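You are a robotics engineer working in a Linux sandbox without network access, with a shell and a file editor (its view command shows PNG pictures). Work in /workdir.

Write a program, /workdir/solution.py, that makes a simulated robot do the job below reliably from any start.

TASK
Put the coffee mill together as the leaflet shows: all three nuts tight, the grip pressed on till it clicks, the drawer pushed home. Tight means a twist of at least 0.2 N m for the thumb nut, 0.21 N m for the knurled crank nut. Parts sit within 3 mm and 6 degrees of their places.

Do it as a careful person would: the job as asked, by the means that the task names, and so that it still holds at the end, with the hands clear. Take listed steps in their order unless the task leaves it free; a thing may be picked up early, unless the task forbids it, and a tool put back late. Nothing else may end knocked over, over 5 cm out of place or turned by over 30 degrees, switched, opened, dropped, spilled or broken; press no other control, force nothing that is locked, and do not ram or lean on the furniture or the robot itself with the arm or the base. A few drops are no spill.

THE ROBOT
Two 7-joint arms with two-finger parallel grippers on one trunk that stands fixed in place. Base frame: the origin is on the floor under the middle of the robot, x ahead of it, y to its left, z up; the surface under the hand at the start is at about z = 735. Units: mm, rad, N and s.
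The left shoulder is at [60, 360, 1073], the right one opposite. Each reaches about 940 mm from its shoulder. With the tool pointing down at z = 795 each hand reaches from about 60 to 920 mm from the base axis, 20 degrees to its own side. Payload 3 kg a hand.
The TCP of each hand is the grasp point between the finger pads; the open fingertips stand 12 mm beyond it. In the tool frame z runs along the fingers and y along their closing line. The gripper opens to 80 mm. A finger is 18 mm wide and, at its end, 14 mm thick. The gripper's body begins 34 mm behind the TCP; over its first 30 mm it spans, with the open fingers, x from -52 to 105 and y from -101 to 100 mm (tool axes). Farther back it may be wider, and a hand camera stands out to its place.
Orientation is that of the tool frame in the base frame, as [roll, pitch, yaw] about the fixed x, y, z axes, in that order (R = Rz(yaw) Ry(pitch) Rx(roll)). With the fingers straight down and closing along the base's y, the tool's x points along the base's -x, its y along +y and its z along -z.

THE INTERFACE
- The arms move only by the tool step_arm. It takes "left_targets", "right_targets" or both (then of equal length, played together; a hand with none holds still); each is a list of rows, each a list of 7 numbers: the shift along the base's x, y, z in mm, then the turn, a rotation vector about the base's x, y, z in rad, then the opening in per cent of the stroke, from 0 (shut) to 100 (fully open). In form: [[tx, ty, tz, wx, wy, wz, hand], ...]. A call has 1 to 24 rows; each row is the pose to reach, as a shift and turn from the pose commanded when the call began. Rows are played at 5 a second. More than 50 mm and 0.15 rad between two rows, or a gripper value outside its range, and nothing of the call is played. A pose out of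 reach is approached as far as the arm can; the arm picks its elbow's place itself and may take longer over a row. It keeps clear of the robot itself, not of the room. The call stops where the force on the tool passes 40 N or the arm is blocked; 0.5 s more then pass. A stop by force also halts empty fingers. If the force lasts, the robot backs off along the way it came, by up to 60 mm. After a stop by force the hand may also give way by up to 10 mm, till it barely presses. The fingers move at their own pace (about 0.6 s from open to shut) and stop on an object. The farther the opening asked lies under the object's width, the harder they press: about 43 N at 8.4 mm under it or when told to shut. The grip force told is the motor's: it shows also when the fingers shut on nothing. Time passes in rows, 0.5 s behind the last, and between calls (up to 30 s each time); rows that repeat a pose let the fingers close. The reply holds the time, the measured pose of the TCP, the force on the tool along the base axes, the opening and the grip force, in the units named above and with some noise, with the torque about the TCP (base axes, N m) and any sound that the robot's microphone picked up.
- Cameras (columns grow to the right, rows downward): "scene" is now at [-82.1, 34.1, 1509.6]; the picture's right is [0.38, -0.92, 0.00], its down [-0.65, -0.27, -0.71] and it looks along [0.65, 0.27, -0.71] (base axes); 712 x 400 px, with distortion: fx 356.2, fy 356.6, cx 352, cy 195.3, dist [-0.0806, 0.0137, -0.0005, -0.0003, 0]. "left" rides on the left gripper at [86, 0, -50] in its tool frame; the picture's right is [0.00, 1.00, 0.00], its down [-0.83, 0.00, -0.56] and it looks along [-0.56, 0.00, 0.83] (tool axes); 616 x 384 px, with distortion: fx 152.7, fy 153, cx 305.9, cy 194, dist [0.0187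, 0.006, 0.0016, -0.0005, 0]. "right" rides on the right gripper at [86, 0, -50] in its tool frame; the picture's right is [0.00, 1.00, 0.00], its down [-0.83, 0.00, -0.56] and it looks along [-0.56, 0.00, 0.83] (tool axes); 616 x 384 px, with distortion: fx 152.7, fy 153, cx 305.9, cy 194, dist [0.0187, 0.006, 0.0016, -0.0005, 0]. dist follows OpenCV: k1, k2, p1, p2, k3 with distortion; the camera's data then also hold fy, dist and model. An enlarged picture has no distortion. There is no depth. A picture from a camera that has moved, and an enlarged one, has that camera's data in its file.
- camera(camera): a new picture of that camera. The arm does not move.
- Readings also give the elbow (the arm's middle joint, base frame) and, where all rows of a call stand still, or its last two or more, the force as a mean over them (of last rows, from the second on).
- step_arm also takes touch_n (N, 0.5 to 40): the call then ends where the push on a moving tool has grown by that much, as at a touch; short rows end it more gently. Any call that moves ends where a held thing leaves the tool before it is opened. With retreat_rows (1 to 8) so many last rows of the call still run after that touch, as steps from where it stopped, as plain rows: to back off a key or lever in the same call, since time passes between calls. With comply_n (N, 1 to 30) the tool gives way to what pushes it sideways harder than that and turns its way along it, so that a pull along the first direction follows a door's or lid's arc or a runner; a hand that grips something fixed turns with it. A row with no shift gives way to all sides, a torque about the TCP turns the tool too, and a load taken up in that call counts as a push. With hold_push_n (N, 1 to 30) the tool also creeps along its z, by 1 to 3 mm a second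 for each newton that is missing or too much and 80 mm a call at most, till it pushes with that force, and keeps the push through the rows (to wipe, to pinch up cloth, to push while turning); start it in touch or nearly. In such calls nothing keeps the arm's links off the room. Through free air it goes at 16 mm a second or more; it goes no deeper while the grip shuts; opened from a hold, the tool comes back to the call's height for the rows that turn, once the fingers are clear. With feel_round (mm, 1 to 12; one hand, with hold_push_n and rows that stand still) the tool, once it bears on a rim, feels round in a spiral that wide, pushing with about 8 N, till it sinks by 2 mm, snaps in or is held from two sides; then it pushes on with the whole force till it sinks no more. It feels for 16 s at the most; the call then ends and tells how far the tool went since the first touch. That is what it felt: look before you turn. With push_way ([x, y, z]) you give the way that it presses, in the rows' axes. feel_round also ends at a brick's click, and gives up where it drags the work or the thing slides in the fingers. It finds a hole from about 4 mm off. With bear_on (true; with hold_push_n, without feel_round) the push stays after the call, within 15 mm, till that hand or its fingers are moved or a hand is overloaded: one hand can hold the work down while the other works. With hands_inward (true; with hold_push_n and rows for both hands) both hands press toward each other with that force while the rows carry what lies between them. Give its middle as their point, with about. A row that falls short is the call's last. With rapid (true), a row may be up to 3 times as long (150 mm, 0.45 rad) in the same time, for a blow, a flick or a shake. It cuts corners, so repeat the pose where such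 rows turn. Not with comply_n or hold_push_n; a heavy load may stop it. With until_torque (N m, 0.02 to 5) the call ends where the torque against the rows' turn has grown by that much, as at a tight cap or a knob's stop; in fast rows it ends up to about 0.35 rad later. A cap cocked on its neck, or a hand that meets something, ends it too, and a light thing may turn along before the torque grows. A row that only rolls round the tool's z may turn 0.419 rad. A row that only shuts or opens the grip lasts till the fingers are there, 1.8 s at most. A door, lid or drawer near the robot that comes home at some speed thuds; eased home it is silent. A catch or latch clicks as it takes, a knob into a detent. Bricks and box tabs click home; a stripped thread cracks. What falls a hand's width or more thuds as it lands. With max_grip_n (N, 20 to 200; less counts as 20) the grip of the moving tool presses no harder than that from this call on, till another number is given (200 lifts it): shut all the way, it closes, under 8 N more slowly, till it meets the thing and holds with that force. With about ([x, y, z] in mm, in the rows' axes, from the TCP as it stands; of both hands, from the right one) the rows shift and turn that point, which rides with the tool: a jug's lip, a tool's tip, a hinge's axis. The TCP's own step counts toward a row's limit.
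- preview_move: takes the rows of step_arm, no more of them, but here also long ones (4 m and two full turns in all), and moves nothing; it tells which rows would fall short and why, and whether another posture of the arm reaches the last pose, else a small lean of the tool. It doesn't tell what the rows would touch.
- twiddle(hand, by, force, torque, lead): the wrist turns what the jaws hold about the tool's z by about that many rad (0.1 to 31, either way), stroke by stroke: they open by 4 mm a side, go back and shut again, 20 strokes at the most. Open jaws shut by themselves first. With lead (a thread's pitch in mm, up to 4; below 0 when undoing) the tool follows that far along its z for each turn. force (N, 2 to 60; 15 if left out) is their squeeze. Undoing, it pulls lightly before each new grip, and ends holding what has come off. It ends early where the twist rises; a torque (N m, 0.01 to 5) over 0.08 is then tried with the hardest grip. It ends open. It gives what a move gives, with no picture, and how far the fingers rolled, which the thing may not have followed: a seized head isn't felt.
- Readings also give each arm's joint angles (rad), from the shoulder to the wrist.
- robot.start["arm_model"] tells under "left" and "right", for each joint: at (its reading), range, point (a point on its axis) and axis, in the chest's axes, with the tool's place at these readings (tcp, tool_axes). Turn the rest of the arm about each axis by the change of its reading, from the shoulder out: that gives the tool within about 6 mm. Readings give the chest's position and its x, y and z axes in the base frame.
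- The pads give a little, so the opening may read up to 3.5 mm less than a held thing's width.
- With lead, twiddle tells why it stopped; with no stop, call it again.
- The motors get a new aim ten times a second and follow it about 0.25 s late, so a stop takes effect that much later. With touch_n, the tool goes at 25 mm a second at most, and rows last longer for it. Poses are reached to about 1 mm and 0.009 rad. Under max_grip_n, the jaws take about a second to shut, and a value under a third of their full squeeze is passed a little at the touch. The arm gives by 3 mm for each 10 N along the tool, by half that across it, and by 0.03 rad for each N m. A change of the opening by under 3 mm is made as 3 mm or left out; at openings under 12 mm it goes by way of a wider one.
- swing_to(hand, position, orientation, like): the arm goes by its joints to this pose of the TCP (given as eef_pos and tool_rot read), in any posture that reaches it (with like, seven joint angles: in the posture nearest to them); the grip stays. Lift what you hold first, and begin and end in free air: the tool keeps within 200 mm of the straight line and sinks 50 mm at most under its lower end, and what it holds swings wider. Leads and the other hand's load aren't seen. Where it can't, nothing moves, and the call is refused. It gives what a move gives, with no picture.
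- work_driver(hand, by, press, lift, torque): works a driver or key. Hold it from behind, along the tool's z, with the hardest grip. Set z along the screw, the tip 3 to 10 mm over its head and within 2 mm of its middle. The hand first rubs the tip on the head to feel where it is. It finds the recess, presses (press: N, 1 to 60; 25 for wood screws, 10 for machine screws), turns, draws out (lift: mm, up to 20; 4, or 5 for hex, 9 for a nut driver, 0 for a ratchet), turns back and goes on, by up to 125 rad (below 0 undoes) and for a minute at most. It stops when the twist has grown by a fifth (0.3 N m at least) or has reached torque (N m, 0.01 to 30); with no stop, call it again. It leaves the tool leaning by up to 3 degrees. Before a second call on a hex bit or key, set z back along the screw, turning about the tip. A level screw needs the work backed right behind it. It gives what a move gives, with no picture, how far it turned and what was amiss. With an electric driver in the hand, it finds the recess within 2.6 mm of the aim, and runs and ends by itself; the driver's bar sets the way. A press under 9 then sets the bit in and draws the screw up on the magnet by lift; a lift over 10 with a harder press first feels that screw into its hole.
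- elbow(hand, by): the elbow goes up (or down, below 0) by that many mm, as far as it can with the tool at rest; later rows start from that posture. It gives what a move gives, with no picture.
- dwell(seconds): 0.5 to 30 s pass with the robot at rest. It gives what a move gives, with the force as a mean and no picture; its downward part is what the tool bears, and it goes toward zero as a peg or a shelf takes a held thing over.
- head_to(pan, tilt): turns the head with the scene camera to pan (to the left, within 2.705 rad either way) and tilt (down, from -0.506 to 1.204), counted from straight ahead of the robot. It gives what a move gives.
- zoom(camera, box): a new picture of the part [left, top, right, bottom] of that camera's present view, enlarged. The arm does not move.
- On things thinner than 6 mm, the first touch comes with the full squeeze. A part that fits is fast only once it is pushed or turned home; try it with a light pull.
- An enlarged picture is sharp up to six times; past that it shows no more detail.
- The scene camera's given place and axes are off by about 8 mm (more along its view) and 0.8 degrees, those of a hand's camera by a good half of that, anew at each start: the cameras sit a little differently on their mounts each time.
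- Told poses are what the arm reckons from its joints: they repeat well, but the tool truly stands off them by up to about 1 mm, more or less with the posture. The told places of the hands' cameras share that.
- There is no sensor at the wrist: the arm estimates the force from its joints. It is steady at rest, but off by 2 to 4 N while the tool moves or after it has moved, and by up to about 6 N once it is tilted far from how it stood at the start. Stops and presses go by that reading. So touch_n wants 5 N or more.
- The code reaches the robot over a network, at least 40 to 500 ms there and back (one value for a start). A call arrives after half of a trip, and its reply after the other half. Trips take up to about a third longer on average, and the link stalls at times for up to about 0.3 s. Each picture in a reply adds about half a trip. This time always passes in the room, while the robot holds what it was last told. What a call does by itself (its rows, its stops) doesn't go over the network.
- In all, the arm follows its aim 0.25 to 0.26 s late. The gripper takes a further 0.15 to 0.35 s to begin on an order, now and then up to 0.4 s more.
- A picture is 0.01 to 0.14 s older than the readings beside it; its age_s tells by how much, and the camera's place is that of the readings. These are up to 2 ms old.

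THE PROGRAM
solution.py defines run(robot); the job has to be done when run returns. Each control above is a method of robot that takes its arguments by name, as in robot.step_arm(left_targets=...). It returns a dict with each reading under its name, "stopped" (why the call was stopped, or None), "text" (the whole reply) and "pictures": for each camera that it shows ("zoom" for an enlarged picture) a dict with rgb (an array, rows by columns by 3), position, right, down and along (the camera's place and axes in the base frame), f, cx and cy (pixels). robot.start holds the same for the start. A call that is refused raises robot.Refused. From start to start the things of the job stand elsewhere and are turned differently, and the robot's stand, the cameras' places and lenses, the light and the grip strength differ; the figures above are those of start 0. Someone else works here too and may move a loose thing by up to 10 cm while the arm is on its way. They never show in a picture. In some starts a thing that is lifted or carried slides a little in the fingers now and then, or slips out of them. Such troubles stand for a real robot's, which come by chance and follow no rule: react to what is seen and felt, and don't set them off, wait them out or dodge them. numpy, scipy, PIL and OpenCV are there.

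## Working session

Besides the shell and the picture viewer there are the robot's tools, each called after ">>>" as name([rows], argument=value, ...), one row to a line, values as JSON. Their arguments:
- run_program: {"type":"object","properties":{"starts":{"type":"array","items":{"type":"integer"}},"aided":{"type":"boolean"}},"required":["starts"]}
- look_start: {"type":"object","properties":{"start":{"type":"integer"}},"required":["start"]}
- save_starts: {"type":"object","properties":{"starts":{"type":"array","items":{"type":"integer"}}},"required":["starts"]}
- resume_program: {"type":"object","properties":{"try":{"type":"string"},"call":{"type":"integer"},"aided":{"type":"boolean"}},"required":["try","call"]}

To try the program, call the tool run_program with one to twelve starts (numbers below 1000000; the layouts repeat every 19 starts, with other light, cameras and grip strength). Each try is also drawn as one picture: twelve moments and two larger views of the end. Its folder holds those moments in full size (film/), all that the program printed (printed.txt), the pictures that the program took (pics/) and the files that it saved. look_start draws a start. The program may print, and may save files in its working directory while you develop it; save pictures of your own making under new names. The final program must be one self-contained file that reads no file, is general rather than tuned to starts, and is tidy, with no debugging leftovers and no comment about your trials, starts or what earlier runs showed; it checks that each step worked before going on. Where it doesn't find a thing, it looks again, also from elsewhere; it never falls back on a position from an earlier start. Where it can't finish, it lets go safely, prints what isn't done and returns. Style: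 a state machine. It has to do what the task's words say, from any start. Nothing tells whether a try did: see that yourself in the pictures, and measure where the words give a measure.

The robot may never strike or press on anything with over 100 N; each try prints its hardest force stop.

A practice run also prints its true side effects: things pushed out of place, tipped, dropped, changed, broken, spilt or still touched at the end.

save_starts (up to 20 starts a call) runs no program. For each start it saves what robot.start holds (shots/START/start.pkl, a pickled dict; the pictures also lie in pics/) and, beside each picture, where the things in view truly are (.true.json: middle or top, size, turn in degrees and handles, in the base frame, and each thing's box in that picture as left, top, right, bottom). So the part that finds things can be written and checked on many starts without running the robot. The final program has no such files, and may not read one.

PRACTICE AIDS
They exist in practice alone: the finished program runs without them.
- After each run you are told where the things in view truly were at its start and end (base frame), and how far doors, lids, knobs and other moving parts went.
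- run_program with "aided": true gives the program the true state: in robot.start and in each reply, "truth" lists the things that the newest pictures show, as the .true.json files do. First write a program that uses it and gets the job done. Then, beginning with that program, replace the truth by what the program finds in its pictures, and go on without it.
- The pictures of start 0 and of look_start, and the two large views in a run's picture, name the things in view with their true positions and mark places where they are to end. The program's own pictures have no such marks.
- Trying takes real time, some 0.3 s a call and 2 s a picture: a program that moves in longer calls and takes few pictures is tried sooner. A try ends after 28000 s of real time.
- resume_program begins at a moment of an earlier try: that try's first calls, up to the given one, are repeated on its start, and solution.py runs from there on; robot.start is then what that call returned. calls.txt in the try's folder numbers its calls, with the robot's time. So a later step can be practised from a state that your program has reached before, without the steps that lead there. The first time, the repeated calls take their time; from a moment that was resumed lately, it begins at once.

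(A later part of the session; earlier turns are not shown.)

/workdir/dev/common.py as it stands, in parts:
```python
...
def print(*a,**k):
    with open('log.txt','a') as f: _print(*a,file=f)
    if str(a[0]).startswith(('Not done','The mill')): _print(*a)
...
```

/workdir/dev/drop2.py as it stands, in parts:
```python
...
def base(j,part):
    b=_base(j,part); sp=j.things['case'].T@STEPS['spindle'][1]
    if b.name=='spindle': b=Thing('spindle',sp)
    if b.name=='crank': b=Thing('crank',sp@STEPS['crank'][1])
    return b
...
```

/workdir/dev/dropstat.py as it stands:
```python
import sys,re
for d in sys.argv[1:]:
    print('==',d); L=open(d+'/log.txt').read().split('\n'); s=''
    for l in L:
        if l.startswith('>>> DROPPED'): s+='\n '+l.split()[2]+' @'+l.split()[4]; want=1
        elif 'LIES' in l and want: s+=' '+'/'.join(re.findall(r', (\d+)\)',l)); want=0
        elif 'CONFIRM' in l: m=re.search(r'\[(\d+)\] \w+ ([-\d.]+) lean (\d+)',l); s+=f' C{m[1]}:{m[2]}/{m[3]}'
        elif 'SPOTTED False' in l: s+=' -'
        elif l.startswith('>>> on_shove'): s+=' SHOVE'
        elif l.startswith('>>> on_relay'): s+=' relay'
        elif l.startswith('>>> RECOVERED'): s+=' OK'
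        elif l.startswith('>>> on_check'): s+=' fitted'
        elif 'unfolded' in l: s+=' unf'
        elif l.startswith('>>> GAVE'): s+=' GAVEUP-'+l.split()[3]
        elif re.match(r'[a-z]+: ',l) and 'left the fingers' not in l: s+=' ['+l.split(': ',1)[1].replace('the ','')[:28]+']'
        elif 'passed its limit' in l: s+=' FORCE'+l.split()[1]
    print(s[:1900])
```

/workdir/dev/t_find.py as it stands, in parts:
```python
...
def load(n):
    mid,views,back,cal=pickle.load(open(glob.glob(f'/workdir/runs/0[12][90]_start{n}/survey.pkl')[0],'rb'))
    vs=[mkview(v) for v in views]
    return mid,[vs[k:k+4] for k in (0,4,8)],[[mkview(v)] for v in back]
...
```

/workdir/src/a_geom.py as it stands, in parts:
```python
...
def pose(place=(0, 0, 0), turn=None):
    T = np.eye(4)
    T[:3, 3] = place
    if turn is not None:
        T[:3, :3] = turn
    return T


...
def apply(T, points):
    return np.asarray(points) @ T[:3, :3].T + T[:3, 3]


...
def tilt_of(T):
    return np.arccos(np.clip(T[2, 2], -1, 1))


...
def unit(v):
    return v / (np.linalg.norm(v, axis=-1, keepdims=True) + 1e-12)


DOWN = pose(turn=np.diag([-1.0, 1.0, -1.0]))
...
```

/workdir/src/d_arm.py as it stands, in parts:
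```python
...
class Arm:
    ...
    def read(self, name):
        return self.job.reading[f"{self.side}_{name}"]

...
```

```bash
cd /workdir && sed -i "s/l.startswith('>>> DROPPED'): s+='\\\\n '+l.split()\[2\]+' @'+l.split()\[4\]; want=1/l.startswith('>>> DROPPED'): s+='\\\\n '+l.split()[2]+' '+'\/'.join(re.findall(r', (\\\\d+)\\\\)',l)); want=0/" dev/dropstat.py && sed -i "s/elif l.startswith('>>> on_shove'): s+=' SHOVE'/elif l.startswith('>>> STROKE'): s+=' '+('TOPPLE' if l.split()[4]!='2' else 'PUSH'+l.split()[2])/" dev/dropstat.py && python3 dev/dropstat.py runs/042_start{0,3,11,17}; tail -12 runs/042_start0/log.txt | cut -c1-220
```

```text
== runs/042_start0

 hopper 66/66 [left arm did not arrive (it ] [left arm did not arrive (it ] [left arm did not arrive (it ] [left arm did not arrive (it ] [left arm did not arrive (it ] [left arm did not arrive (it ] GAVEUP-hopper [left arm did not arrive (it ] [left arm did not arrive (it ] [left arm did not arrive (it ] [left arm did not arrive (it ] [left arm did not arrive (it ] [left arm did not arrive (it ] [left arm did not arrive (it ] [left arm did not arrive (it ] [left arm did not arrive (it ] [left arm did not arrive (it ] [left arm did not arrive (it ] [left arm did not arrive (it ] [left arm did not arrive (it ] [left arm did not arrive (it ] [left arm did not arrive (it ] [left arm did not arrive (it ] [left arm did not arrive (it ] [left arm did not arrive (it ] [left arm did not arrive (it ] [left arm did not arrive (it ] [left arm did not arrive (it ] [left arm did not arrive (it ] [left arm did not arrive (it ] [left arm did not arrive (it ] [left arm did not arrive (it ] [left arm did not arrive (it ] [left arm did not arrive (it ] [left arm did not arrive (it ] [left arm did not arrive (it ] [left arm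 did not arrive (it ] [left arm did not arrive (it ] [left arm did not arrive (it ] [left arm did not arrive (it ] [left arm did not arrive (it ] [left arm did not arrive (it ] [left arm did not arrive (it ] [left arm did not arrive (it ] [left arm did not arrive (it ] [left arm did not arrive (it ] [left arm did not arrive (it ] [left arm did not arrive (it ] [left arm did not arrive (it ] [left arm did not arrive (it ] [left arm did not arrive (it ] [left arm did not arrive (it ] [left arm did not arrive (it ] [left arm did not arrive (it ] [left arm did not arrive (it ] [left arm did not arrive (it ] [left arm did not arrive (it ] [left arm did not arrive (it ] [left arm did not arrive (it ] [left arm did not arrive (it ]
== runs/042_start3
 C47:0.89/0
 hopper 66/66 unf C84:0.57/65 TOPPLE [left arm did not arrive (it ] TOPPLE C103:0.89/0 OK
 bridge 0/0 C152:0.79/3
 bridge 90/90 C183:0.63/89 TOPPLE unf C203:0.74/0 OK
 thumb1 90/0/90/0 - C272:0.01/57 - - unf - - C331:0.54/0 OK
 crank 0/0 C380:0.46/0 unf relay [right arm did not arrive (it] relay unf relay
 crank 0/0 C455:0.56/0 OK
 knurled 180/180 C504:0.59/179 unf relay [right arm did not arrive (it] unf C540:0.54/89 relay C572:0.61/0 OK
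 grip 75/75 C620:0.63/75 relay unf C653:0.67/0 OK relay
 drawer 0/0 C719:0.69/0 relay
 drawer 0/0 unf C769:0.65/0 OK
== runs/042_start11

 hopper 0/0 C58:0.84/0
 hopper 66/66 [left arm did not arrive (it ] [left arm did not arrive (it ] [left arm did not arrive (it ] [left arm did not arrive (it ] [left arm did not arrive (it ] GAVEUP-hopper
 bridge 0/0 C127:0.70/0
 bridge 90/90 C157:0.29/0 - C175:0.53/88 TOPPLE - C204:0.18/0 - - unf - - C266:0.37/86 - unf - - C301:0.16/98 - - [bridge is not to be found] GAVEUP-bridge
 thumb1 0/0/0/0 C355:0.62/0
 thumb1 90/0/90/0 C388:0.53/90 relay [right arm did not arrive (it] relay unf C422:0.54/90 relay C448:0.64/0 FORCE466 [left arm did not arrive (sto] relay unf OK relay [crank is not where it was] C525:0.62/0
 crank 0/0 C558:0.51/0 [left arm did not arrive (sto] unf C585:0.50/0
 crank 0/0 unf C621:0.61/0 FORCE638 [left arm did not arrive (sto] relay OK
 knurled 180/180 - - - - - C772:0.00/75 - - unf - - - [knurled is not to be found] GAVEUP-knurled [robot refused: -92044.8 is n] - - - - - - - - - - [knurled is not to be found] GAVEUP-knurled [robot refused: -92044.8 is n] - - C1049:0.01/109 - - - - unf - unf - - - [knurled is not to be found] GAVEUP-knurled [robot refused: -92044.8 is n] - unf unf - - - - - - - - - [knurled is not to be found] GAVEUP-knurled [robot refused: -92044.8 is n] - - - - unf - unf - C1446:-0.24/87 - - - unf - [knurled is not to be found] GAVEUP-knurled [robot refused: -92044.8 is n] - - unf - - - - - - - - [knurled is not to be found] GAVEUP-knurled [robot refused: -92044.8 is n] GAVEUP-knurled [robot refused: -92044.8 is n] GAVEUP-knurled [robot refused: -92044.8 is n] GAVEUP-knurled [robot refused: -92044.8 is n] GAVEUP-knurled [robot refused: -92044.8 is n] GAVEUP-knurled [robot refused: -92044.8 is n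] GAVEUP-knurled [robot refused: -92044.8 is n] GAVEUP-knurled [robot refused: -92044.8 is n] GAVEUP-knurled [robot refused: -92044.8 is n] GAVEUP-knurled [robot refused: -92044.8 is n] GAVEUP-knurled [robot refused: -92044.8 is n] GAVEU
== runs/042_start17

 hopper 0/0 C57:0.81/0
 hopper 0/0 C86:0.82/0 OK
 bridge 180/180 C133:0.78/0 OK
 thumb1 0/0/0/0 C185:0.31/177 - unf FORCE209 unf C212:0.15/0 - unf - - - C270:0.63/0
 thumb1 180/0/180/0 C306:0.55/0 OK [right arm did not arrive (it] relay
 crank 171/171 [right arm did not arrive (it] [right arm did not arrive (it] C390:0.44/8 OK [left arm did not arrive (it ]
 knurled 0/0 C441:0.55/0
 knurled 180/180 C471:0.04/109 C475:0.05/0 C480:-0.07/44 - C492:-0.04/0 - C513:-0.15/45 - - unf - - - - - - [knurled is not to be found] GAVEUP-knurled
 grip 180/180 C664:0.59/180 relay C695:0.64/75 relay C723:0.72/0 OK PUSHdrawer C757:0.58/0 [drawer is out of reach] C768:0.58/0 [drawer is out of reach] C778:0.60/0 [drawer is out of reach] C788:0.60/0 [drawer is out of reach] C798:0.59/1 [drawer is out of reach] C808:0.59/0 [drawer is out of reach] GAVEUP-drawer
>>> on_fetch bridge t 281.1 w 46.6 call 224
   ! 225 step_arm ['left hand out of reach, approached as far as the arm can: row 2 (row 2: joint 5, 6 at its end (1 is at the shoulder); short by 39.0 mm and 0.087 rad)']
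fetch: the left arm did not arrive (it fell short)
>>> on_recover bridge t 282.7 w 36.6 call 225
>>> PLAN bridge 2.0 left True [ 0.  0. 15.] yaw 180.00 tilt [0. 0.]
   goal [  0.    0.  126.7] yaw 0.00 tilt [0. 0.] from [415.09 692.17 734.38] yaw 102.19 tilt [-0.02 -0.  ]
>>> on_fetch bridge t 284.7 w 46.6 call 227
   ! 228 step_arm ['left hand out of reach, approached as far as the arm can: row 2 (row 2: joint 5, 6 at its end (1 is at the shoulder); short by 39.0 mm and 0.087 rad)']
fetch: the left arm did not arrive (it fell short)
>>> on_finish bridge t 286.2 w 36.6 call 228
   ! 231 step_arm ['left hand out of reach, approached as far as the arm can: row 2 (row 2: joint 5, 6 at its end (1 is at the shoulder); short by 39.0 mm and 0.087 rad)']
Not done: bridge, thumb1, crank, knurled, grip, drawer
```

```bash
cd /workdir && grep -v "] fit \|recognise\|] find" runs/042_start0/log.txt | sed -n 14,40p | cut -c1-260; head -c 1500 runs/042_start0/calls.txt; echo; sed -n '36,52p' runs/042_start0/calls.txt | cut -c1-250
```

```text
   FOUND drawer [700.26 413.42 734.41] yaw -178.77 tilt [ 0.01 -0.02] False
>>> PLAN hopper 1.6 left True [-41.15  11.03  44.5 ] yaw 69.83 tilt [-20.88  27.43]
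   goal [ 0.   0.  80.5] yaw 105.00 tilt [0. 0.] from [617.96 770.96 734.51] yaw -0.00 tilt [-0.01  0.  ]
>>> on_fetch hopper t 14.2 w 80.0 call 27
   ! 40 step_arm ['left hand out of reach, approached as far as the arm can: row 17 (row 17: joint 5, 6 at its end (1 is at the shoulder); short by 2.0 mm and 0.07 rad)']
   ! 41 step_arm ['left hand out of reach, approached as far as the arm can: row 1 (row 1: joint 5, 6 at its end (1 is at the shoulder); short by 2.0 mm and 0.052 rad)']
   ! 42 step_arm ['left hand out of reach, approached as far as the arm can: row 1 (row 1: joint 5, 6 at its end (1 is at the shoulder); short by 1.0 mm and 0.105 rad)']
>>> DROPPED hopper [439.39 -26.45 854.5 ] yaw 83.06 tilt [40.32 13.18] LIES [([399.0, -55.0, 769.0], -123.0, 66), ([399.0, -55.0, 769.0], -123.0, 66)]
fit: the hopper has left the fingers
>>> on_recover hopper t 85.9 w 0.0 call 48
>>> on_search hopper t 88.9 w 10.0 call 50
   ! 51 step_arm ['left hand out of reach, approached as far as the arm can: row 3 (row 3: joint 5, 6 at its end (1 is at the shoulder); short by 30.0 mm and 0.017 rad)']
search: the left arm did not arrive (it fell short)
>>> on_recover hopper t 91.6 w 79.8 call 52
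>>> on_search hopper t 93.2 w 79.8 call 54
   ! 55 step_arm ['left hand out of reach, approached as far as the arm can: row 1 (row 1: joint 5, 6 at its end (1 is at the shoulder); short by 33.0 mm and 0.017 rad)']
search: the left arm did not arrive (it fell short)
>>> on_recover hopper t 94.4 w 79.8 call 55
>>> on_search hopper t 96.0 w 79.8 call 57
   ! 58 step_arm ['left hand out of reach, approached as far as the arm can: row 1 (row 1: joint 5, 6 at its end (1 is at the shoulder); short by 33.0 mm and 0.0 rad)']
search: the left arm did not arrive (it fell short)
>>> on_recover hopper t 97.2 w 79.8 call 58
>>> on_search hopper t 98.8 w 79.8 call 60
   ! 61 step_arm ['left hand out of reach, approached as far as the arm can: row 1 (row 1: joint 5, 6 at its end (1 is at the shoulder); short by 33.0 mm and 0.0 rad)']
search: the left arm did not arrive (it fell short)
>>> on_recover hopper t 100.0 w 79.8 call 61
>>> on_search hopper t 101.5 w 79.8 call 63
1 1.4 s step_arm
2 1.5 s zoom
3 1.6 s zoom
4 1.9 s zoom
5 2.0 s zoom
6 2.3 s zoom
7 2.4 s zoom
8 2.5 s zoom
9 2.7 s zoom
10 2.8 s zoom
11 7.8 s step_arm
12 10.1 s step_arm
13 10.2 s zoom
14 10.3 s zoom
15 10.7 s zoom
16 10.8 s zoom
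17 11.1 s zoom
18 11.2 s zoom
19 11.3 s zoom
20 11.4 s zoom
21 11.6 s zoom
22 14.2 s step_arm
23 14.3 s zoom
24 14.4 s zoom
25 14.5 s zoom
26 14.7 s zoom
27 14.8 s zoom
28 49.0 s step_arm
29 51.7 s step_arm
30 51.8 s zoom
31 55.0 s step_arm
32 55.0 s zoom
33 56.7 s step_arm
34 57.9 s step_arm
35 59.1 s step_arm
36 59.2 s zoom
37 65.2 s step_arm
38 66.3 s step_arm
39 71.5 s step_arm
40 75.5 s step_arm
41 76.5 s step_arm
42 77.3 s step_arm
43 78.5 s step_arm
44 80.5 s dwell
45 84.7 s step_arm
46 85.9 s step_arm
47 86.0 s camera
48 86.1 s camera
49 87.3 s step_arm
50 88.9 s step_arm
51 90.6 s step_arm
52 91.6 s step_arm
53 92.4 s step_arm
54 93.2 s step_arm
55 94.4 s step_arm
56 95.2 s step_arm
57 96.0 s step_arm
58 97.2 s step_arm
59 98.0 s step_arm
60 98.8 s step_arm
61 100.0 s step_arm
62 100.8 s step_arm
63 101.5 s step_arm
64 102.7 s step_arm
65 103.5 s step_arm
66 104.3 s step_arm
67 105.5 s step_arm
68 106.3 s step_arm
69 107.1 s step_arm
70 107.1 s camera
71 107.3 s zoom
72 108.8 s step_arm
73 110.0 s step_arm
74 110.8 s step_arm
75 112.2 s step_arm
76 113.2 s step_arm
77 114.0 s step_arm
78 115.4 s step_arm
79 116.6 s step_arm
80 117.4 s step_arm
81 118.9 s step_arm
82 120.1 s step_arm
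83 120.8 s step_arm
84 122.3 s step_arm
85 123.5 s step_a
36 59.2 s zoom
37 65.2 s step_arm
38 66.3 s step_arm
39 71.5 s step_arm
40 75.5 s step_arm
41 76.5 s step_arm
42 77.3 s step_arm
43 78.5 s step_arm
44 80.5 s dwell
45 84.7 s step_arm
46 85.9 s step_arm
47 86.0 s camera
48 86.1 s camera
49 87.3 s step_arm
50 88.9 s step_arm
51 90.6 s step_arm
52 91.6 s step_arm
```

```bash
cd /workdir && for s in 3 11 17; do echo == $s; grep -n "out of reach, appr\|blocked\|passed its limit\|unfolded\|keeps clear\|own body\|itself" runs/042_start$s/log.txt | cut -c1-250 | head -32; done
```

```text
== 3
137:   [72] unfolded [1.466, 0.78, -2.58, 2.45, 0.389, 1.403, -1.321] [-0.874, -0.637, -0.056, 2.468, -0.037, 1.314, -0.908] [ 269.9  650.2 1149.9] yaw 43.51 tilt [ -66.49 -167.  ]
225:   ! 85 step_arm ['left hand out of reach, approached as far as the arm can: row 6 (row 6: the arm is stretched; short by 36.0 mm and 0.0 rad)']
529:   [193] unfolded [0.607, -1.447, -0.845, 2.363, -0.927, 1.951, 0.005] [-0.354, -0.73, -0.468, 2.459, -0.307, 1.363, -0.648] [ 269.4 -650.1 1149.3] yaw 83.77 tilt [120.07 133.69]
1196:   [298] unfolded [0.532, -1.361, -0.85, 2.37, -0.88, 1.876, -0.054] [-0.529, -0.681, -0.333, 2.459, -0.211, 1.339, -0.744] [ 269.5  650.9 1151.2] yaw -77.04 tilt [-112.04  140.69]
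1765:   [383] unfolded [-2.625, 1.346, 2.288, 2.374, -0.873, 1.861, -0.054] [-0.536, -0.677, -0.326, 2.466, -0.209, 1.335, -0.738] [ 269.4  650.4 1148.6] yaw 77.44 tilt [-112.04 -140.69]
1773:   ! 394 step_arm ['right hand out of reach, approached as far as the arm can: row 15 (row 15: joint 1 at its end (1 is at the shoulder); short by 9.0 mm and 0.07 rad)']
1776:   ! 395 step_arm ['right hand out of reach, approached as far as the arm can: row 5 (row 5: joint 1 at its end (1 is at the shoulder); short by 11.0 mm and 0.0 rad)']
1784:   [405] unfolded [0.632, -1.464, -0.845, 2.353, -0.935, 1.977, 0.019] [-0.34, -0.726, -0.475, 2.454, -0.314, 1.37, -0.642] [ 270.6 -650.6 1149.5] yaw -76.97 tilt [ 112.04 -140.69]
2113:   [507] unfolded [-2.62, 1.349, 2.286, 2.367, -0.869, 1.869, -0.056] [-0.531, -0.675, -0.335, 2.457, -0.206, 1.344, -0.745] [ 269.   651.1 1150.2] yaw 154.00 tilt [-174.82  -40.69]
2124:   ! 525 step_arm ['right hand out of reach, approached as far as the arm can: row 8 (row 8: joint 1 at its end (1 is at the shoulder); short by 37.0 mm and 0.0 rad)']
2128:   [530] unfolded [0.609, -1.449, -0.845, 2.363, -0.934, 1.953, 0.005] [-0.351, -0.73, -0.466, 2.463, -0.312, 1.358, -0.641] [ 270.7 -650.3 1149.1] yaw -100.48 tilt [-137.96  115.2 ]
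2544:   [649] unfolded [0.588, -1.422, -0.85, 2.361, -0.915, 1.932, -0.007] [-1.503, -0.714, 0.44, 2.457, 0.288, 1.363, -1.216] [ 269.9 -649.9 1149.6] yaw -84.24 tilt [ 120.07 -133.69]
2823:   [759] unfolded [1.463, 0.778, -2.576, 2.449, 0.391, 1.401, -1.328] [-0.873, -0.637, -0.058, 2.468, -0.038, 1.312, -0.915] [ 270.3  650.8 1149.9] yaw -33.33 tilt [  51.11 -172.47]
== 11
140:   ! 78 step_arm ['left hand out of reach, approached as far as the arm can: row 1 (row 1: the arm is stretched; short by 20.0 mm and 0.0 rad)']
144:   ! 81 step_arm ['left hand out of reach, approached as far as the arm can: row 1 (row 1: the arm is stretched; short by 24.0 mm and 0.0 rad)']
148:   ! 84 step_arm ['left hand out of reach, approached as far as the arm can: row 1 (row 1: the arm is stretched; short by 20.0 mm and 0.0 rad)']
149:   ! 85 step_arm ['left hand out of reach, approached as far as the arm can: row 2 (row 2: the arm is stretched; short by 3.0 mm and 0.122 rad)']
153:   ! 88 step_arm ['left hand out of reach, approached as far as the arm can: row 1 (row 1: the arm is stretched; short by 13.0 mm and 0.0 rad)']
157:   ! 91 step_arm ['left hand out of reach, approached as far as the arm can: row 1 (row 1: the arm is stretched; short by 25.0 mm and 0.0 rad)']
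1018:   [234] unfolded [0.49, -1.312, -0.853, 2.379, -0.857, 1.833, -0.073] [-0.541, -0.679, -0.318, 2.47, -0.209, 1.33, -0.738] [ 270.5  649.7 1148.7] yaw -108.71 tilt [ 146.09 -104.49]
1341:   [272] unfolded [1.478, 0.775, -2.587, 2.449, 0.38, 1.403, -1.318] [-0.871, -0.644, -0.058, 2.471, -0.038, 1.314, -0.908] [ 269.6 -649.2 1150.2] yaw 77.03 tilt [-112.04 -140.69]
2045:   ! 401 step_arm ['right hand out of reach, approached as far as the arm can: row 4 (row 4: joint 3 at its end (1 is at the shoulder); short by 4.0 mm and 0.052 rad)']
2048:   ! 402 step_arm ['right hand out of reach, approached as far as the arm can: row 1 (row 1: joint 3 at its end (1 is at the shoulder); short by 5.0 mm and 0.0 rad)']
2054:   [412] unfolded [-1.044, -0.642, 0.077, 2.47, 0.052, 1.311, -0.998] [-0.892, -0.641, -0.044, 2.471, -0.024, 1.309, -0.925] [ 269.5 -650.6 1150.1] yaw 11.84 tilt [ 18.21 178.84]
2275:   ! 466 step_arm ['stopped in row 2 (left hand): the force on the tool passed its limit at 45 N (the readings are from after the stop); the commanded pose is now the measured one']
2276:fit: the left arm did not arrive (stopped in row 2 (left hand): the force on the tool passed its limit at 45 N (the readings are from after the stop); the commanded pose is now the measured one)
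2285:   [477] unfolded [0.614, -1.447, -0.845, 2.36, -0.93, 1.96, 0.014] [-0.354, -0.726, -0.463, 2.457, -0.309, 1.367, -0.642] [ 270.3  649.5 1149.2] yaw 11.72 tilt [ -18.21 -178.84]
2819:   [580] unfolded [0.606, -1.445, -0.843, 2.363, -0.932, 1.95, 0.005] [-0.36, -0.73, -0.459, 2.461, -0.314, 1.36, -0.644] [ 269.4 -650.8 1150.3] yaw 179.91 tilt [-179.51    0.  ]
3021:   [616] unfolded [0.377, -1.204, -0.845, 2.393, -0.784, 1.724, -0.164] [-0.557, -0.677, -0.314, 2.468, -0.199, 1.326, -0.756] [ 269.8 -651.2 1149.7] yaw -71.36 tilt [-104.83  145.89]
3091:   ! 638 step_arm ['stopped in row 2 (left hand): the force on the tool passed its limit at 54 N (the readings are from after the stop); the commanded pose is now the measured one']
3092:fit: the left arm did not arrive (stopped in row 2 (left hand): the force on the tool passed its limit at 54 N (the readings are from after the stop); the commanded pose is now the measured one)
4333:   [799] unfolded [0.215, -1.038, -0.798, 2.409, -0.663, 1.602, -0.279] [-0.721, -0.646, -0.178, 2.463, -0.11, 1.325, -0.827] [ 270.2  650.  1150.3] yaw 85.74 tilt [-121.5  -132.28]
7429:   [1107] unfolded [1.475, 0.775, -2.585, 2.45, 0.382, 1.4, -1.318] [-0.869, -0.641, -0.061, 2.468, -0.038, 1.314, -0.911] [ 269.8 -650.  1150.4] yaw 33.22 tilt [ -51.11 -172.47]
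7592:   [1126] unfolded [-0.077, -0.848, -0.653, 2.44, -0.475, 1.447, -0.478] [-0.813, -0.646, -0.108, 2.471, -0.065, 1.311, -0.876] [ 269.4  650.3 1150.3] yaw 43.80 tilt [ 66.49 167.  ]
8247:   [1193] unfolded [-2.548, 1.431, 2.293, 2.361, -0.922, 1.937, -0.009] [-1.497, -0.716, 0.433, 2.461, 0.29, 1.36, -1.229] [ 269.3 -650.1 1150. ] yaw 77.38 tilt [112.04 140.69]
8280:   [1199] unfolded [-1.333, -0.682, 0.309, 2.471, 0.199, 1.326, -1.141] [-0.876, -0.649, -0.056, 2.477, -0.037, 1.306, -0.915] [ 269.2 -649.3 1149.9] yaw -117.30 tilt [-153.51   93.14]
10361:   [1407] unfolded [1.414, 0.796, -2.545, 2.443, 0.419, 1.422, -1.347] [-0.874, -0.635, -0.059, 2.463, -0.031, 1.321, -0.909] [ 269.5  650.4 1150.3] yaw 154.12 tilt [-174.82  -40.69]
10524:   [1427] unfolded [0.248, -1.077, -0.812, 2.409, -0.693, 1.627, -0.255] [-0.71, -0.649, -0.188, 2.464, -0.119, 1.323, -0.827] [ 269.6 -650.2 1149.7] yaw -35.54 tilt [  54.54 -171.22]
11178:   [1488] unfolded [1.306, 0.857, -2.475, 2.436, 0.49, 1.457, -1.422] [-0.81, -0.641, -0.11, 2.466, -0.065, 1.314, -0.888] [ 270.1  651.1 1150.6] yaw -43.74 tilt [-66.49 167.  ]
11703:   [1547] unfolded [-2.623, 1.351, 2.288, 2.374, -0.873, 1.859, -0.063] [-0.529, -0.681, -0.333, 2.466, -0.209, 1.333, -0.745] [ 270.2 -650.3 1149.3] yaw 43.63 tilt [ 66.49 167.  ]
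== 17
618:   [203] unfolded [0.527, -1.361, -0.85, 2.377, -0.881, 1.868, -0.052] [-1.473, -0.716, 0.419, 2.466, 0.281, 1.349, -1.211] [ 270.2  649.  1149.5] yaw 71.43 tilt [104.83 145.89]
651:   ! 209 swing_to ['stopped (left hand): the force on the tool passed its limit at 62 N (the readings are from after the stop); the commanded pose is now the measured one']
652:   [209] unfolded [-2.613, 1.358, 2.288, 2.37, -0.876, 1.871, -0.054] [-2.452, 1.14, 2.173, 2.283, -0.834, 1.895, -0.25] [ 315.8  636.2 1125.2] yaw 24.60 tilt [ -57.24 -158.06]
814:   [225] unfolded [-2.475, 1.499, 2.306, 2.346, -0.955, 2.012, 0.042] [-0.342, -0.724, -0.471, 2.45, -0.312, 1.372, -0.639] [ 271.   650.8 1150.7] yaw 100.48 tilt [-137.96 -115.2 ]
1423:   ! 341 step_arm ['right hand out of reach, approached as far as the arm can: row 13 (row 13: the arm is stretched; short by 19.0 mm and 0.0 rad)']
1426:   ! 342 step_arm ['right hand out of reach, approached as far as the arm can: row 4 (row 4: joint 7 at its end (1 is at the shoulder); short by 11.0 mm and 0.0 rad)']
1445:   ! 370 step_arm ['right hand out of reach, approached as far as the arm can: row 1 (row 1: the arm is stretched; short by 40.0 mm and 0.0 rad)']
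1449:   ! 374 step_arm ['right hand out of reach, approached as far as the arm can: row 3 (row 3: the arm is stretched; short by 13.0 mm and 0.0 rad)']
1656:   ! 408 step_arm ['left hand out of reach, approached as far as the arm can: row 6 (row 6: the arm is stretched; short by 22.0 mm and 0.0 rad)']
2573:   [546] unfolded [0.457, -1.283, -0.846, 2.384, -0.84, 1.806, -0.099] [-0.531, -0.686, -0.326, 2.468, -0.218, 1.339, -0.737] [ 269.4 -648.7 1150.6] yaw 95.48 tilt [-132.74 -120.81]
```

```bash
cd /workdir && python3 - <<'EOF'
import pickle,numpy as np
s=pickle.load(open('shots/0/start.pkl','rb'))
for side in('left','right'):
    m=s['arm_model'][side]
    for k,v in m.items(): print(side,k,np.round(v,3).tolist())
EOF
sed -n 640,660p runs/042_start17/log.txt | cut -c1-250; sed -n 200,212p runs/042_start17/calls.txt; ls runs/042_start17 | head -5; ls runs/042_start17/film
```

```text
left at [-0.408, -0.357, 0.019, 2.572, 0.008, 0.927, -0.395]
left range [[-2.862, 2.862], [-1.728, 1.728], [-2.862, 2.862], [0.105, 3.037], [-2.862, 2.862], [-0.576, 3.124], [-3.648, 2.077]]
left point [[60.0, 360.0, 0.0], [60.0, 360.0, 0.0], [-41.3, 316.2, 296.1], [30.3, 345.4, 324.9], [359.6, 482.1, 160.2], [359.6, 482.1, 160.2], [440.7, 516.0, 53.1]]
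left axis [[0.0, 0.0, -1.0], [-0.397, 0.918, 0.0], [0.321, 0.139, -0.937], [-0.381, 0.925, 0.007], [-0.738, -0.308, 0.601], [-0.385, 0.923, 0.0], [0.0, 0.0, 1.0]]
   [206] recognise thumb 0.23 0.23 [-0.87  0.16  1.08] lean 115 [692.77 143.88 751.98] yaw -91.85 tilt [  4.48 115.4 ]
   [206] fit thumb [691.75 144.25 751.97] yaw -87.97 tilt [-10.35 118.03] share 0.29 | moved [-1.29  0.95  1.07] yaw -1.27 tilt [ 7.97 10.05]
   [206] recognise thumb 0.20 0.20 [-0.87  0.16  1.08] lean 118 [691.75 144.25 751.97] yaw -87.97 tilt [-10.35 118.03]
   [206] fit thumb [692.83 144.85 754.75] yaw -90.00 tilt [  2.44 146.23] share 0.40 | moved [-1.73  0.05  0.15] yaw -1.73 tilt [-2.42 14.44]
   [206] recognise thumb 0.34 0.34 [-0.86  0.16  1.08] lean 146 [692.83 144.85 754.75] yaw -90.00 tilt [  2.44 146.23]
   [206] fit thumb [692.56 144.68 754.62] yaw -85.88 tilt [  2.57 146.84] share 0.42 | moved [-1.8   0.71  0.43] yaw 4.86 tilt [ 4.06 14.88]
   [206] recognise thumb 0.33 0.33 [-0.87  0.16  1.09] lean 147 [692.56 144.68 754.62] yaw -85.88 tilt [  2.57 146.84]
   [206] fit thumb [692.27 142.69 753.3 ] yaw -83.23 tilt [-11.17 155.14] share 0.43 | moved [ 0.64  0.96 -0.61] yaw 0.25 tilt [1.99 0.91]
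   [206] recognise thumb 0.33 0.33 [-0.86  0.16  1.08] lean 156 [692.27 142.69 753.3 ] yaw -83.23 tilt [-11.17 155.14]
   [206] fit thumb [692.41 138.62 752.43] yaw -95.60 tilt [-81.18 153.49] share 0.42 | moved [-1.17 -1.2   1.21] yaw 0.57 tilt [ 3.35 19.68]
   [206] recognise thumb 0.36 0.36 [-0.86  0.16  1.08] lean 174 [692.41 138.62 752.43] yaw -95.60 tilt [-81.18 153.49]
   ! 209 swing_to ['stopped (left hand): the force on the tool passed its limit at 62 N (the readings are from after the stop); the commanded pose is now the measured one']
   [209] unfolded [-2.613, 1.358, 2.288, 2.37, -0.876, 1.871, -0.054] [-2.452, 1.14, 2.173, 2.283, -0.834, 1.895, -0.25] [ 315.8  636.2 1125.2] yaw 24.60 tilt [ -57.24 -158.06]
   [212] fit thumb [692.92 136.89 732.61] yaw -0.29 tilt [-0.65 -0.22] share 0.53 | moved [ 0.1  -0.09  0.09] yaw -0.30 tilt [-0.66 -0.22]
   [212] fit thumb [692.84 137.59 733.76] yaw -0.28 tilt [-0. -0.] share 0.48 | moved [-0.05  0.62 -0.74] yaw 0.02 tilt [-0. -0.]
   [212] fit thumb [692.83 136.46 750.44] yaw 36.52 tilt [170.61 -56.76] share 0.37 | moved [-0.05  0.51 -0.94] yaw -0.01 tilt [-0.19  0.06]
   [212] confirm thumb 0.15 0.05 lean 1 [692.92 136.89 732.61] yaw -0.29 tilt [-0.65 -0.22]
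   [212] confirm thumb 0.15 0 lean 0 [692.84 137.59 733.76] yaw -0.28 tilt [-0. -0.]
   [212] confirm thumb 0.12 0 lean 180 [692.83 136.46 750.44] yaw 36.52 tilt [170.61 -56.76]
   [212] fit thumb [692.73 134.54 746.11] yaw -45.18 tilt [162.77  65.91] share 0.31 | moved [-0.06 -0.61 -0.62] yaw 1.03 tilt [-3.59 -1.73]
   [212] fit thumb [693.07 134.55 735.1 ] yaw -1.15 tilt [-0.  0.] share 0.25 | moved [0.56 0.54 0.6 ] yaw 0.00 tilt [-0.  0.]
200 456.6 s zoom
201 456.7 s zoom
202 467.4 s step_arm
203 471.4 s swing_to
204 476.5 s step_arm
205 480.9 s step_arm
206 481.0 s zoom
207 488.3 s step_arm
208 490.0 s step_arm
209 491.7 s swing_to
210 495.5 s step_arm
211 499.2 s step_arm
212 499.2 s zoom
calls.txt
f030_hopper.pkl
f032_hopper.pkl
f036_hopper.pkl
f052_hopper.pkl
00_0s.png
01_67s.png
02_149s.png
03_241s.png
04_394s.png
05_553s.png
06_817s.png
07_1080s.png
08_1333s.png
09_1493s.png
10_1848s.png
11_2081s.pngTraceback (most recent call last):
  File "<stdin>", line 5, in <module>
    return _wrapfunc(a, 'round', decimals=decimals, out=out)
    return _wrapit(obj, method, *args, **kwds)
    result = getattr(arr, method)(*args, **kwds)
numpy._core._exceptions._UFuncOutputCastingError: Cannot cast ufunc 'multiply' output from dtype('float64') to dtype('bool') with casting rule 'same_kind'
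```

View /workdir/runs/042_start17/film.png

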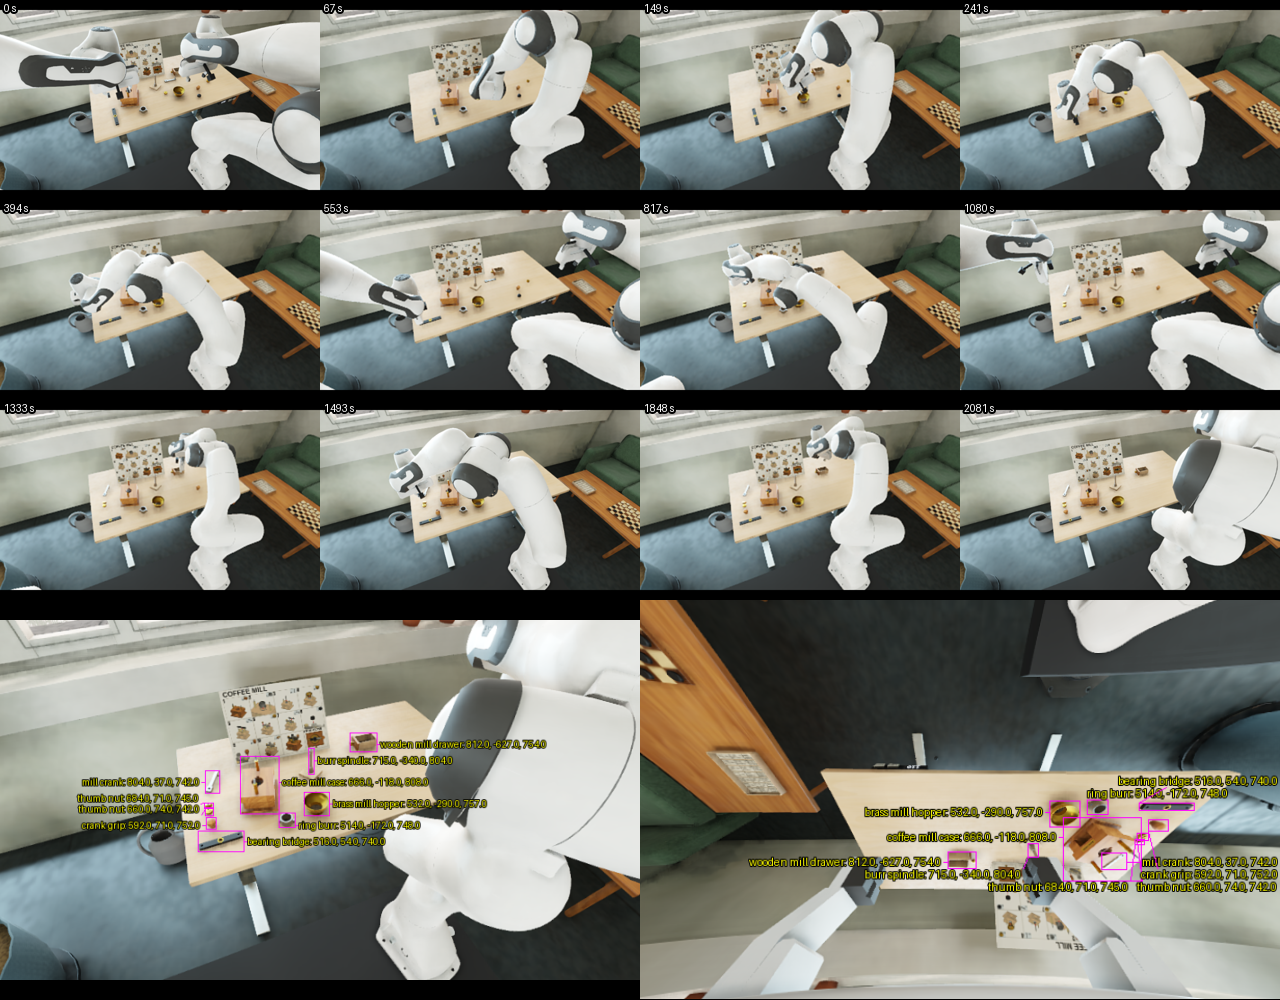

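```bash
cd /workdir && cat > dev/t_swivel.py <<'EOF'
exec(open('/workdir/dev/base.py').read())
import glob
for d in sys.argv[1:]:
    print('==',d); last={}
    for p in sorted(glob.glob(d+'/f*.pkl'),key=lambda p:int(p.split('/f')[-1].split('_')[0])):
        try: rd=pickle.load(open(p,'rb'))[-1]
        except Exception: continue
        for s,sg in(('left',1),('right',-1)):
            q=np.array(rd[s+'_joint angles']); P=np.array(rd[s+'_eef_pos'])
            if s in last and abs(last[s]-q).max()<0.35: continue
            last[s]=q
            T=pose(P,Rotation.from_euler('xyz',rd[s+'_tool_rot']).as_matrix())
            sh=np.array([60,sg*360,1073]); e=np.array(rd[s+'_elbow'])-sh; w=apply(T,(0,0,-207))-sh
            side=np.cross((0,0,1),unit(w*(1,1,0)))
            print(p.split('/')[-1][:12].ljust(12),s[0],P.round(),'bear',f'{sg*np.degrees(np.arctan2(w[1],w[0])):4.0f} out {sg*e@side:4.0f} lean {np.degrees(tilt_of(T@DOWN)):3.0f}',q.round(2))
EOF
python3 dev/t_swivel.py runs/042_start3 | head -60; python3 dev/t_swivel.py runs/041_start28 | head -30
```

```text
== runs/042_start3
f030_hopper. l [527. 785. 856.] bear   48 out  -33 lean  35 [-0.64  0.87 -0.26  1.31  0.46  1.56 -0.32]
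f030_hopper. r [ 271. -650. 1150.] bear   54 out  215 lean   0 [ 0.08 -0.94 -0.74  2.43 -0.57  1.52 -0.38]
f042_hopper. l [ 537.  766. 1054.] bear   40 out  -11 lean   0 [-0.55  0.25 -0.17  1.79  0.04  1.11 -1.26]
f045_hopper. l [554. 745. 894.] bear   38 out  -23 lean   0 [-0.48  0.46 -0.19  1.92  0.13  0.77 -0.74]
f047_hopper. l [546. 742. 895.] bear   38 out   19 lean   0 [-0.82  0.44  0.16  1.96 -0.09  0.75 -2.71]
f051_hopper. l [528. 782. 858.] bear   45 out  -25 lean  35 [-0.65  0.91 -0.22  1.22  0.31  1.63 -0.48]
f078_hopper. l [ 468.  -62. 1054.] bear  -46 out   80 lean   0 [-0.28  0.32  1.18  1.93 -0.33  1.11 -0.02]
f081_hopper. l [ 663. -100.  908.] bear  -37 out   99 lean   0 [ 0.11  1.1   0.95  1.15 -0.86  1.28 -1.62]
f084_hopper. l [672. -96. 908.] bear  -37 out   58 lean   0 [ 0.31  0.95  0.54  1.14 -0.48  1.17  1.37]
f098_hopper. l [ 270.  650. 1150.] bear   54 out  107 lean   0 [-0.4  -0.71 -0.43  2.46 -0.28  1.36 -0.67]
f098_hopper. r [ 599. -117. 1054.] bear  -24 out   -8 lean   0 [ 0.61  0.14 -0.19  1.93  0.03  1.06 -1.18]
f103_hopper. r [ 630. -100.  895.] bear  -25 out  -85 lean   0 [ 1.03  0.56 -0.66  1.9   0.46  0.84  1.18]
f108_hopper. l [628. -52. 857.] bear  -28 out   28 lean  34 [0.32 0.95 0.26 1.22 0.32 1.31 0.28]
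f108_hopper. r [ 270. -650. 1150.] bear   54 out  305 lean   0 [ 0.56 -1.39 -0.85  2.37 -0.9   1.9  -0.04]
f117_hopper. l [493. 187. 804.] bear  -19 out   32 lean  34 [ 0.12  0.55  0.23  2.04 -0.02  1.16 -0.4 ]
f124_bridge. l [690. 683. 822.] bear   27 out    4 lean   0 [-0.49  0.8   0.02  1.54 -0.03  0.8  -1.43]
f147_bridge. l [ 555.  -30. 1055.] bear  -38 out   31 lean   0 [ 0.25  0.29  0.46  1.77 -0.14  1.12 -0.81]
f150_bridge. l [ 499. -101.  882.] bear  -46 out   47 lean   0 [ 0.47  0.54  0.36  1.87 -0.26  0.78 -0.08]
f152_bridge. l [493. -96. 882.] bear  -47 out  118 lean   0 [ 0.07  0.67  0.82  1.88 -0.63  0.87 -2.46]
f156_bridge. l [496. -98. 823.] bear  -48 out   45 lean   4 [ 0.56  0.62  0.27  1.88 -0.35  0.67  0.11]
f178_bridge. l [ 556.  -30. 1054.] bear  -38 out   23 lean   0 [ 0.36  0.28  0.34  1.76 -0.1   1.12 -0.84]
f183_bridge. l [573. -42. 887.] bear  -38 out   -8 lean   0 [ 0.72  0.53 -0.07  1.81  0.05  0.8   1.15]
f198_bridge. l [ 270.  651. 1150.] bear   54 out  254 lean   0 [ 0.24 -1.07 -0.81  2.41 -0.68  1.61 -0.26]
f198_bridge. r [ 581.  -49. 1054.] bear  -31 out   11 lean   0 [ 0.33  0.19  0.22  1.87 -0.05  1.09 -0.48]
f201_bridge. r [583. -29. 882.] bear  -32 out   32 lean   0 [ 0.32  0.47  0.26  1.96 -0.17  0.73 -0.89]
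f203_bridge. r [588. -37. 881.] bear  -31 out  -12 lean   0 [ 0.64  0.46 -0.09  1.96  0.07  0.73  1.03]
f208_bridge. l [583. -36. 823.] bear  -37 out  -75 lean   0 [ 1.07  0.73 -0.46  1.77  0.44  0.75 -0.62]
f208_bridge. r [ 270. -649. 1150.] bear   54 out  245 lean   0 [ 0.2  -1.04 -0.79  2.42 -0.66  1.59 -0.3 ]
f218_bridge. l [645. -56. 775.] bear  -35 out  -50 lean   1 [ 0.86  0.96 -0.31  1.44  0.37  0.8  -1.16]
f225_thumb.p l [545. 262. 827.] bear  -11 out  -84 lean   0 [ 0.92  0.4  -0.66  2.39  0.53  0.5  -0.18]
f248_thumb.p l [ 450.  -89. 1054.] bear  -49 out  -21 lean   0 [ 1.3   0.17 -0.47  1.92  0.08  1.07 -0.77]
f251_thumb.p l [614. -20. 825.] bear  -34 out  -61 lean   0 [ 0.94  0.74 -0.39  1.7   0.37  0.77 -1.72]
f253_thumb.p l [625. -56. 825.] bear  -36 out  -84 lean   0 [ 1.07  0.87 -0.54  1.55  0.54  0.87 -0.71]
f256_thumb.p l [443.  22. 824.] bear  -41 out  -83 lean   0 [ 1.39  0.43 -0.61  2.33  0.52  0.51 -0.69]
f263_thumb.p l [ 269.  650. 1150.] bear   54 out  301 lean   0 [ 0.52 -1.35 -0.85  2.38 -0.88  1.86 -0.06]
f263_thumb.p r [ 449. -141. 1054.] bear  -30 out   76 lean   0 [ 1.25 -0.37 -0.7   2.42 -0.28  1.03 -0.84]
f266_thumb.p r [631. -48. 833.] bear  -29 out  -92 lean   0 [ 1.02  0.73 -0.57  1.8   0.54  0.77 -1.92]
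f269_thumb.p r [671. 118. 832.] bear  -38 out  -77 lean   0 [ 1.09  1.21 -0.79  1.02  0.8   1.18  0.37]
f272_thumb.p r [662. 128. 836.] bear  -39 out  -39 lean   0 [ 0.9   1.07 -0.37  1.06  0.37  1.08 -2.62]
f275_thumb.p r [619. -98. 824.] bear  -25 out -115 lean   0 [ 1.1   0.72 -0.69  1.92  0.66  0.75 -1.55]
f280_thumb.p r [ 425. -114. 1054.] bear  -34 out   94 lean   0 [ 1.41 -0.42 -0.77  2.43 -0.34  1.06  0.86]
f283_thumb.p r [447.  51. 832.] bear  -47 out  -90 lean   0 [ 1.45  0.53 -0.62  2.14  0.52  0.62 -1.63]
f289_thumb.p r [429. 122. 824.] bear  -53 out -126 lean   0 [ 1.64  0.72 -0.75  1.95  0.72  0.75 -0.59]
f296_thumb.p l [ 744.  346. 1054.] bear   -1 out  155 lean   0 [ 2.28 -0.95 -1.77  1.44 -0.93  1.49 -0.04]
f296_thumb.p r [ 270. -650. 1150.] bear   54 out  307 lean   0 [ 0.62 -1.45 -0.84  2.36 -0.93  1.96  0.01]
f301_thumb.p l [752. 412. 838.] bear    4 out    3 lean   0 [-0.09  0.73  0.02  1.61 -0.02  0.8  -0.07]
f307_thumb.p l [698. 184. 825.] bear  -16 out   55 lean   0 [-0.04  0.71  0.34  1.75 -0.34  0.74 -1.09]
f312_thumb.p l [ 791.  334. 1055.] bear   -2 out   55 lean   0 [-0.36  0.7   0.61  1.2  -0.38  1.35 -2.93]
f315_thumb.p l [681. 142. 838.] bear  -19 out   30 lean   0 [ 0.16  0.65  0.2   1.78 -0.18  0.74 -0.07]
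f318_thumb.p l [719. 192. 824.] bear  -14 out   43 lean   0 [ 0.01  0.74  0.27  1.66 -0.27  0.78 -0.63]
f326_thumb.p l [ 618.  -84. 1054.] bear  -39 out   71 lean   0 [ 0.16  0.66  0.74  1.32 -0.44  1.32 -2.24]
f329_thumb.p l [714. -28. 822.] bear  -36 out   59 lean  20 [ 0.33  0.95  0.35  1.35 -0.81  0.86 -1.56]
f331_thumb.p l [738.  -8. 833.] bear  -28 out   63 lean   0 [ 0.15  1.12  0.6   1.08 -0.6   1.11 -2.41]
f334_thumb.p l [752.  -7. 829.] bear  -28 out   42 lean   0 [ 0.24  1.14  0.45  0.97 -0.47  1.12 -1.59]
f345_thumb.p l [571. -40. 776.] bear  -38 out   63 lean   0 [ 0.33  0.78  0.35  1.78 -0.41  0.64 -0.4 ]
f352_crank.p l [560. 136. 840.] bear  -24 out   45 lean   0 [ 0.05  0.41  0.36  2.22 -0.27  0.55 -0.46]
f375_crank.p l [ 467.  -63. 1054.] bear  -46 out   26 lean   0 [ 0.19  0.16  0.65  1.94 -0.11  1.07 -0.17]
f378_crank.p l [444. -90. 864.] bear  -49 out   81 lean   0 [ 0.27  0.52  0.6   2.05 -0.44  0.7  -0.41]
f380_crank.p l [439. -82. 872.] bear  -49 out  142 lean   0 [-0.06  0.65  0.96  2.06 -0.75  0.82 -2.31]
== runs/041_start28
f030_ring.pk l [575. 613. 839.] bear   26 out    1 lean   0 [-0.46  0.44  0.01  2.13 -0.01  0.58 -1.38]
f030_ring.pk r [ 270. -649. 1150.] bear   54 out  242 lean   0 [ 0.19 -1.03 -0.78  2.42 -0.65  1.58 -0.3 ]
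f040_ring.pk l [588. 390. 841.] bear    3 out   24 lean   0 [-0.28  0.35  0.21  2.29 -0.15  0.52 -1.74]
f050_spindle l [663. 553. 944.] bear   18 out   -3 lean   1 [-0.29  0.4  -0.02  1.87  0.02  0.88 -0.45]
f060_spindle l [588. 390. 932.] bear    3 out    7 lean   0 [-0.21  0.14  0.15  2.29 -0.02  0.72 -1.05]
f072_hopper. l [724. 717. 858.] bear   28 out   25 lean  35 [-0.61  0.76  0.08  1.76 -0.39  0.02 -2.18]
f084_hopper. l [ 762.  608. 1044.] bear   14 out   18 lean  20 [-0.37  0.61  0.14  1.31 -0.45  1.18 -1.66]
f090_hopper. l [758. 698. 894.] bear   26 out  -28 lean   0 [-0.28  0.96 -0.28  1.07  0.25  1.14  1.02]
f094_hopper. l [720. 716. 858.] bear   28 out   46 lean  34 [-0.71  0.77  0.17  1.74 -0.68  0.06 -1.96]
f108_hopper. l [ 756.  610. 1044.] bear   14 out   36 lean  20 [-0.51  0.61  0.34  1.33 -0.58  1.2  -1.6 ]
f114_hopper. l [727. 752. 895.] bear   30 out  -13 lean   0 [-0.46  0.94 -0.12  1.08  0.11  1.13  1.  ]
f117_hopper. l [707. 710. 859.] bear   19 out  -23 lean  34 [-0.19  0.92 -0.26  1.3  -0.45  1.07 -0.55]
f125_hopper. l [588. 347. 966.] bear   -7 out  -12 lean  35 [ 0.24  0.39 -0.13  1.79 -0.21  1.51  0.21]
f139_bridge. l [506. 716. 823.] bear   38 out  -43 lean   0 [-0.36  0.49 -0.3   2.13  0.26  0.55 -2.52]
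f148_bridge. l [588. 389. 938.] bear    3 out  -12 lean   0 [ 0.22  0.13 -0.28  2.28  0.06  0.73  0.47]
f170_thumb.p l [723.  85. 827.] bear  -23 out   13 lean   0 [ 0.32  0.83  0.09  1.48 -0.09  0.84 -0.61]
f180_thumb.p l [537. 356. 904.] bear   -0 out   -3 lean   0 [ 0.12  0.08 -0.11  2.47  0.01  0.6  -0.48]
f219_thumb.p l [849. 171. 826.] bear  -15 out   64 lean  26 [-0.04  1.03  0.36  1.3  -0.78  0.51 -2.42]
f230_thumb.p l [526.  25. 775.] bear  -35 out   28 lean  25 [ 0.46  0.77  0.17  1.7  -0.1   1.12  0.15]
f236_thumb.p l [526.  24. 828.] bear  -36 out   45 lean   0 [ 0.3   0.49  0.31  2.12 -0.27  0.57 -0.5 ]
f246_thumb.p l [637. 421. 903.] bear    6 out    2 lean   0 [-0.12  0.32  0.02  2.1  -0.    0.72 -0.32]
f276_crank.p l [510. 160. 839.] bear  -24 out   49 lean   0 [-0.1   0.31  0.48  2.41 -0.3   0.47 -1.31]
f286_crank.p l [586. 389. 937.] bear    3 out   10 lean   0 [-0.3   0.13  0.25  2.29 -0.04  0.73  0.64]
f298_knurled l [703.   2. 833.] bear  -29 out   73 lean   0 [ 0.13  0.96  0.52  1.35 -0.52  0.97 -0.55]
f307_knurled l [587. 390. 938.] bear    3 out   20 lean   1 [-0.52  0.14  0.46  2.28 -0.11  0.74 -0.7 ]
f323_x.pkl   l [587. 389. 951.] bear    3 out    7 lean   0 [-0.25  0.11  0.2   2.27 -0.04  0.77 -2.21]
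f323_x.pkl   r [534. 316. 903.] bear  -55 out   74 lean  52 [ 0.64  0.97  0.29  1.3  -1.62  0.03  1.34]
f486_x.pkl   l [586. 388. 989.] bear    3 out    5 lean   0 [-0.45  0.04  0.4   2.25 -0.02  0.85 -0.77]
f486_x.pkl   r [ 270. -650. 1150.] bear   54 out   91 lean   0 [-0.47 -0.7  -0.37  2.46 -0.24  1.34 -0.71]Exception ignored on flushing sys.stdout:
BrokenPipeError: [Errno 32] Broken pipe
```

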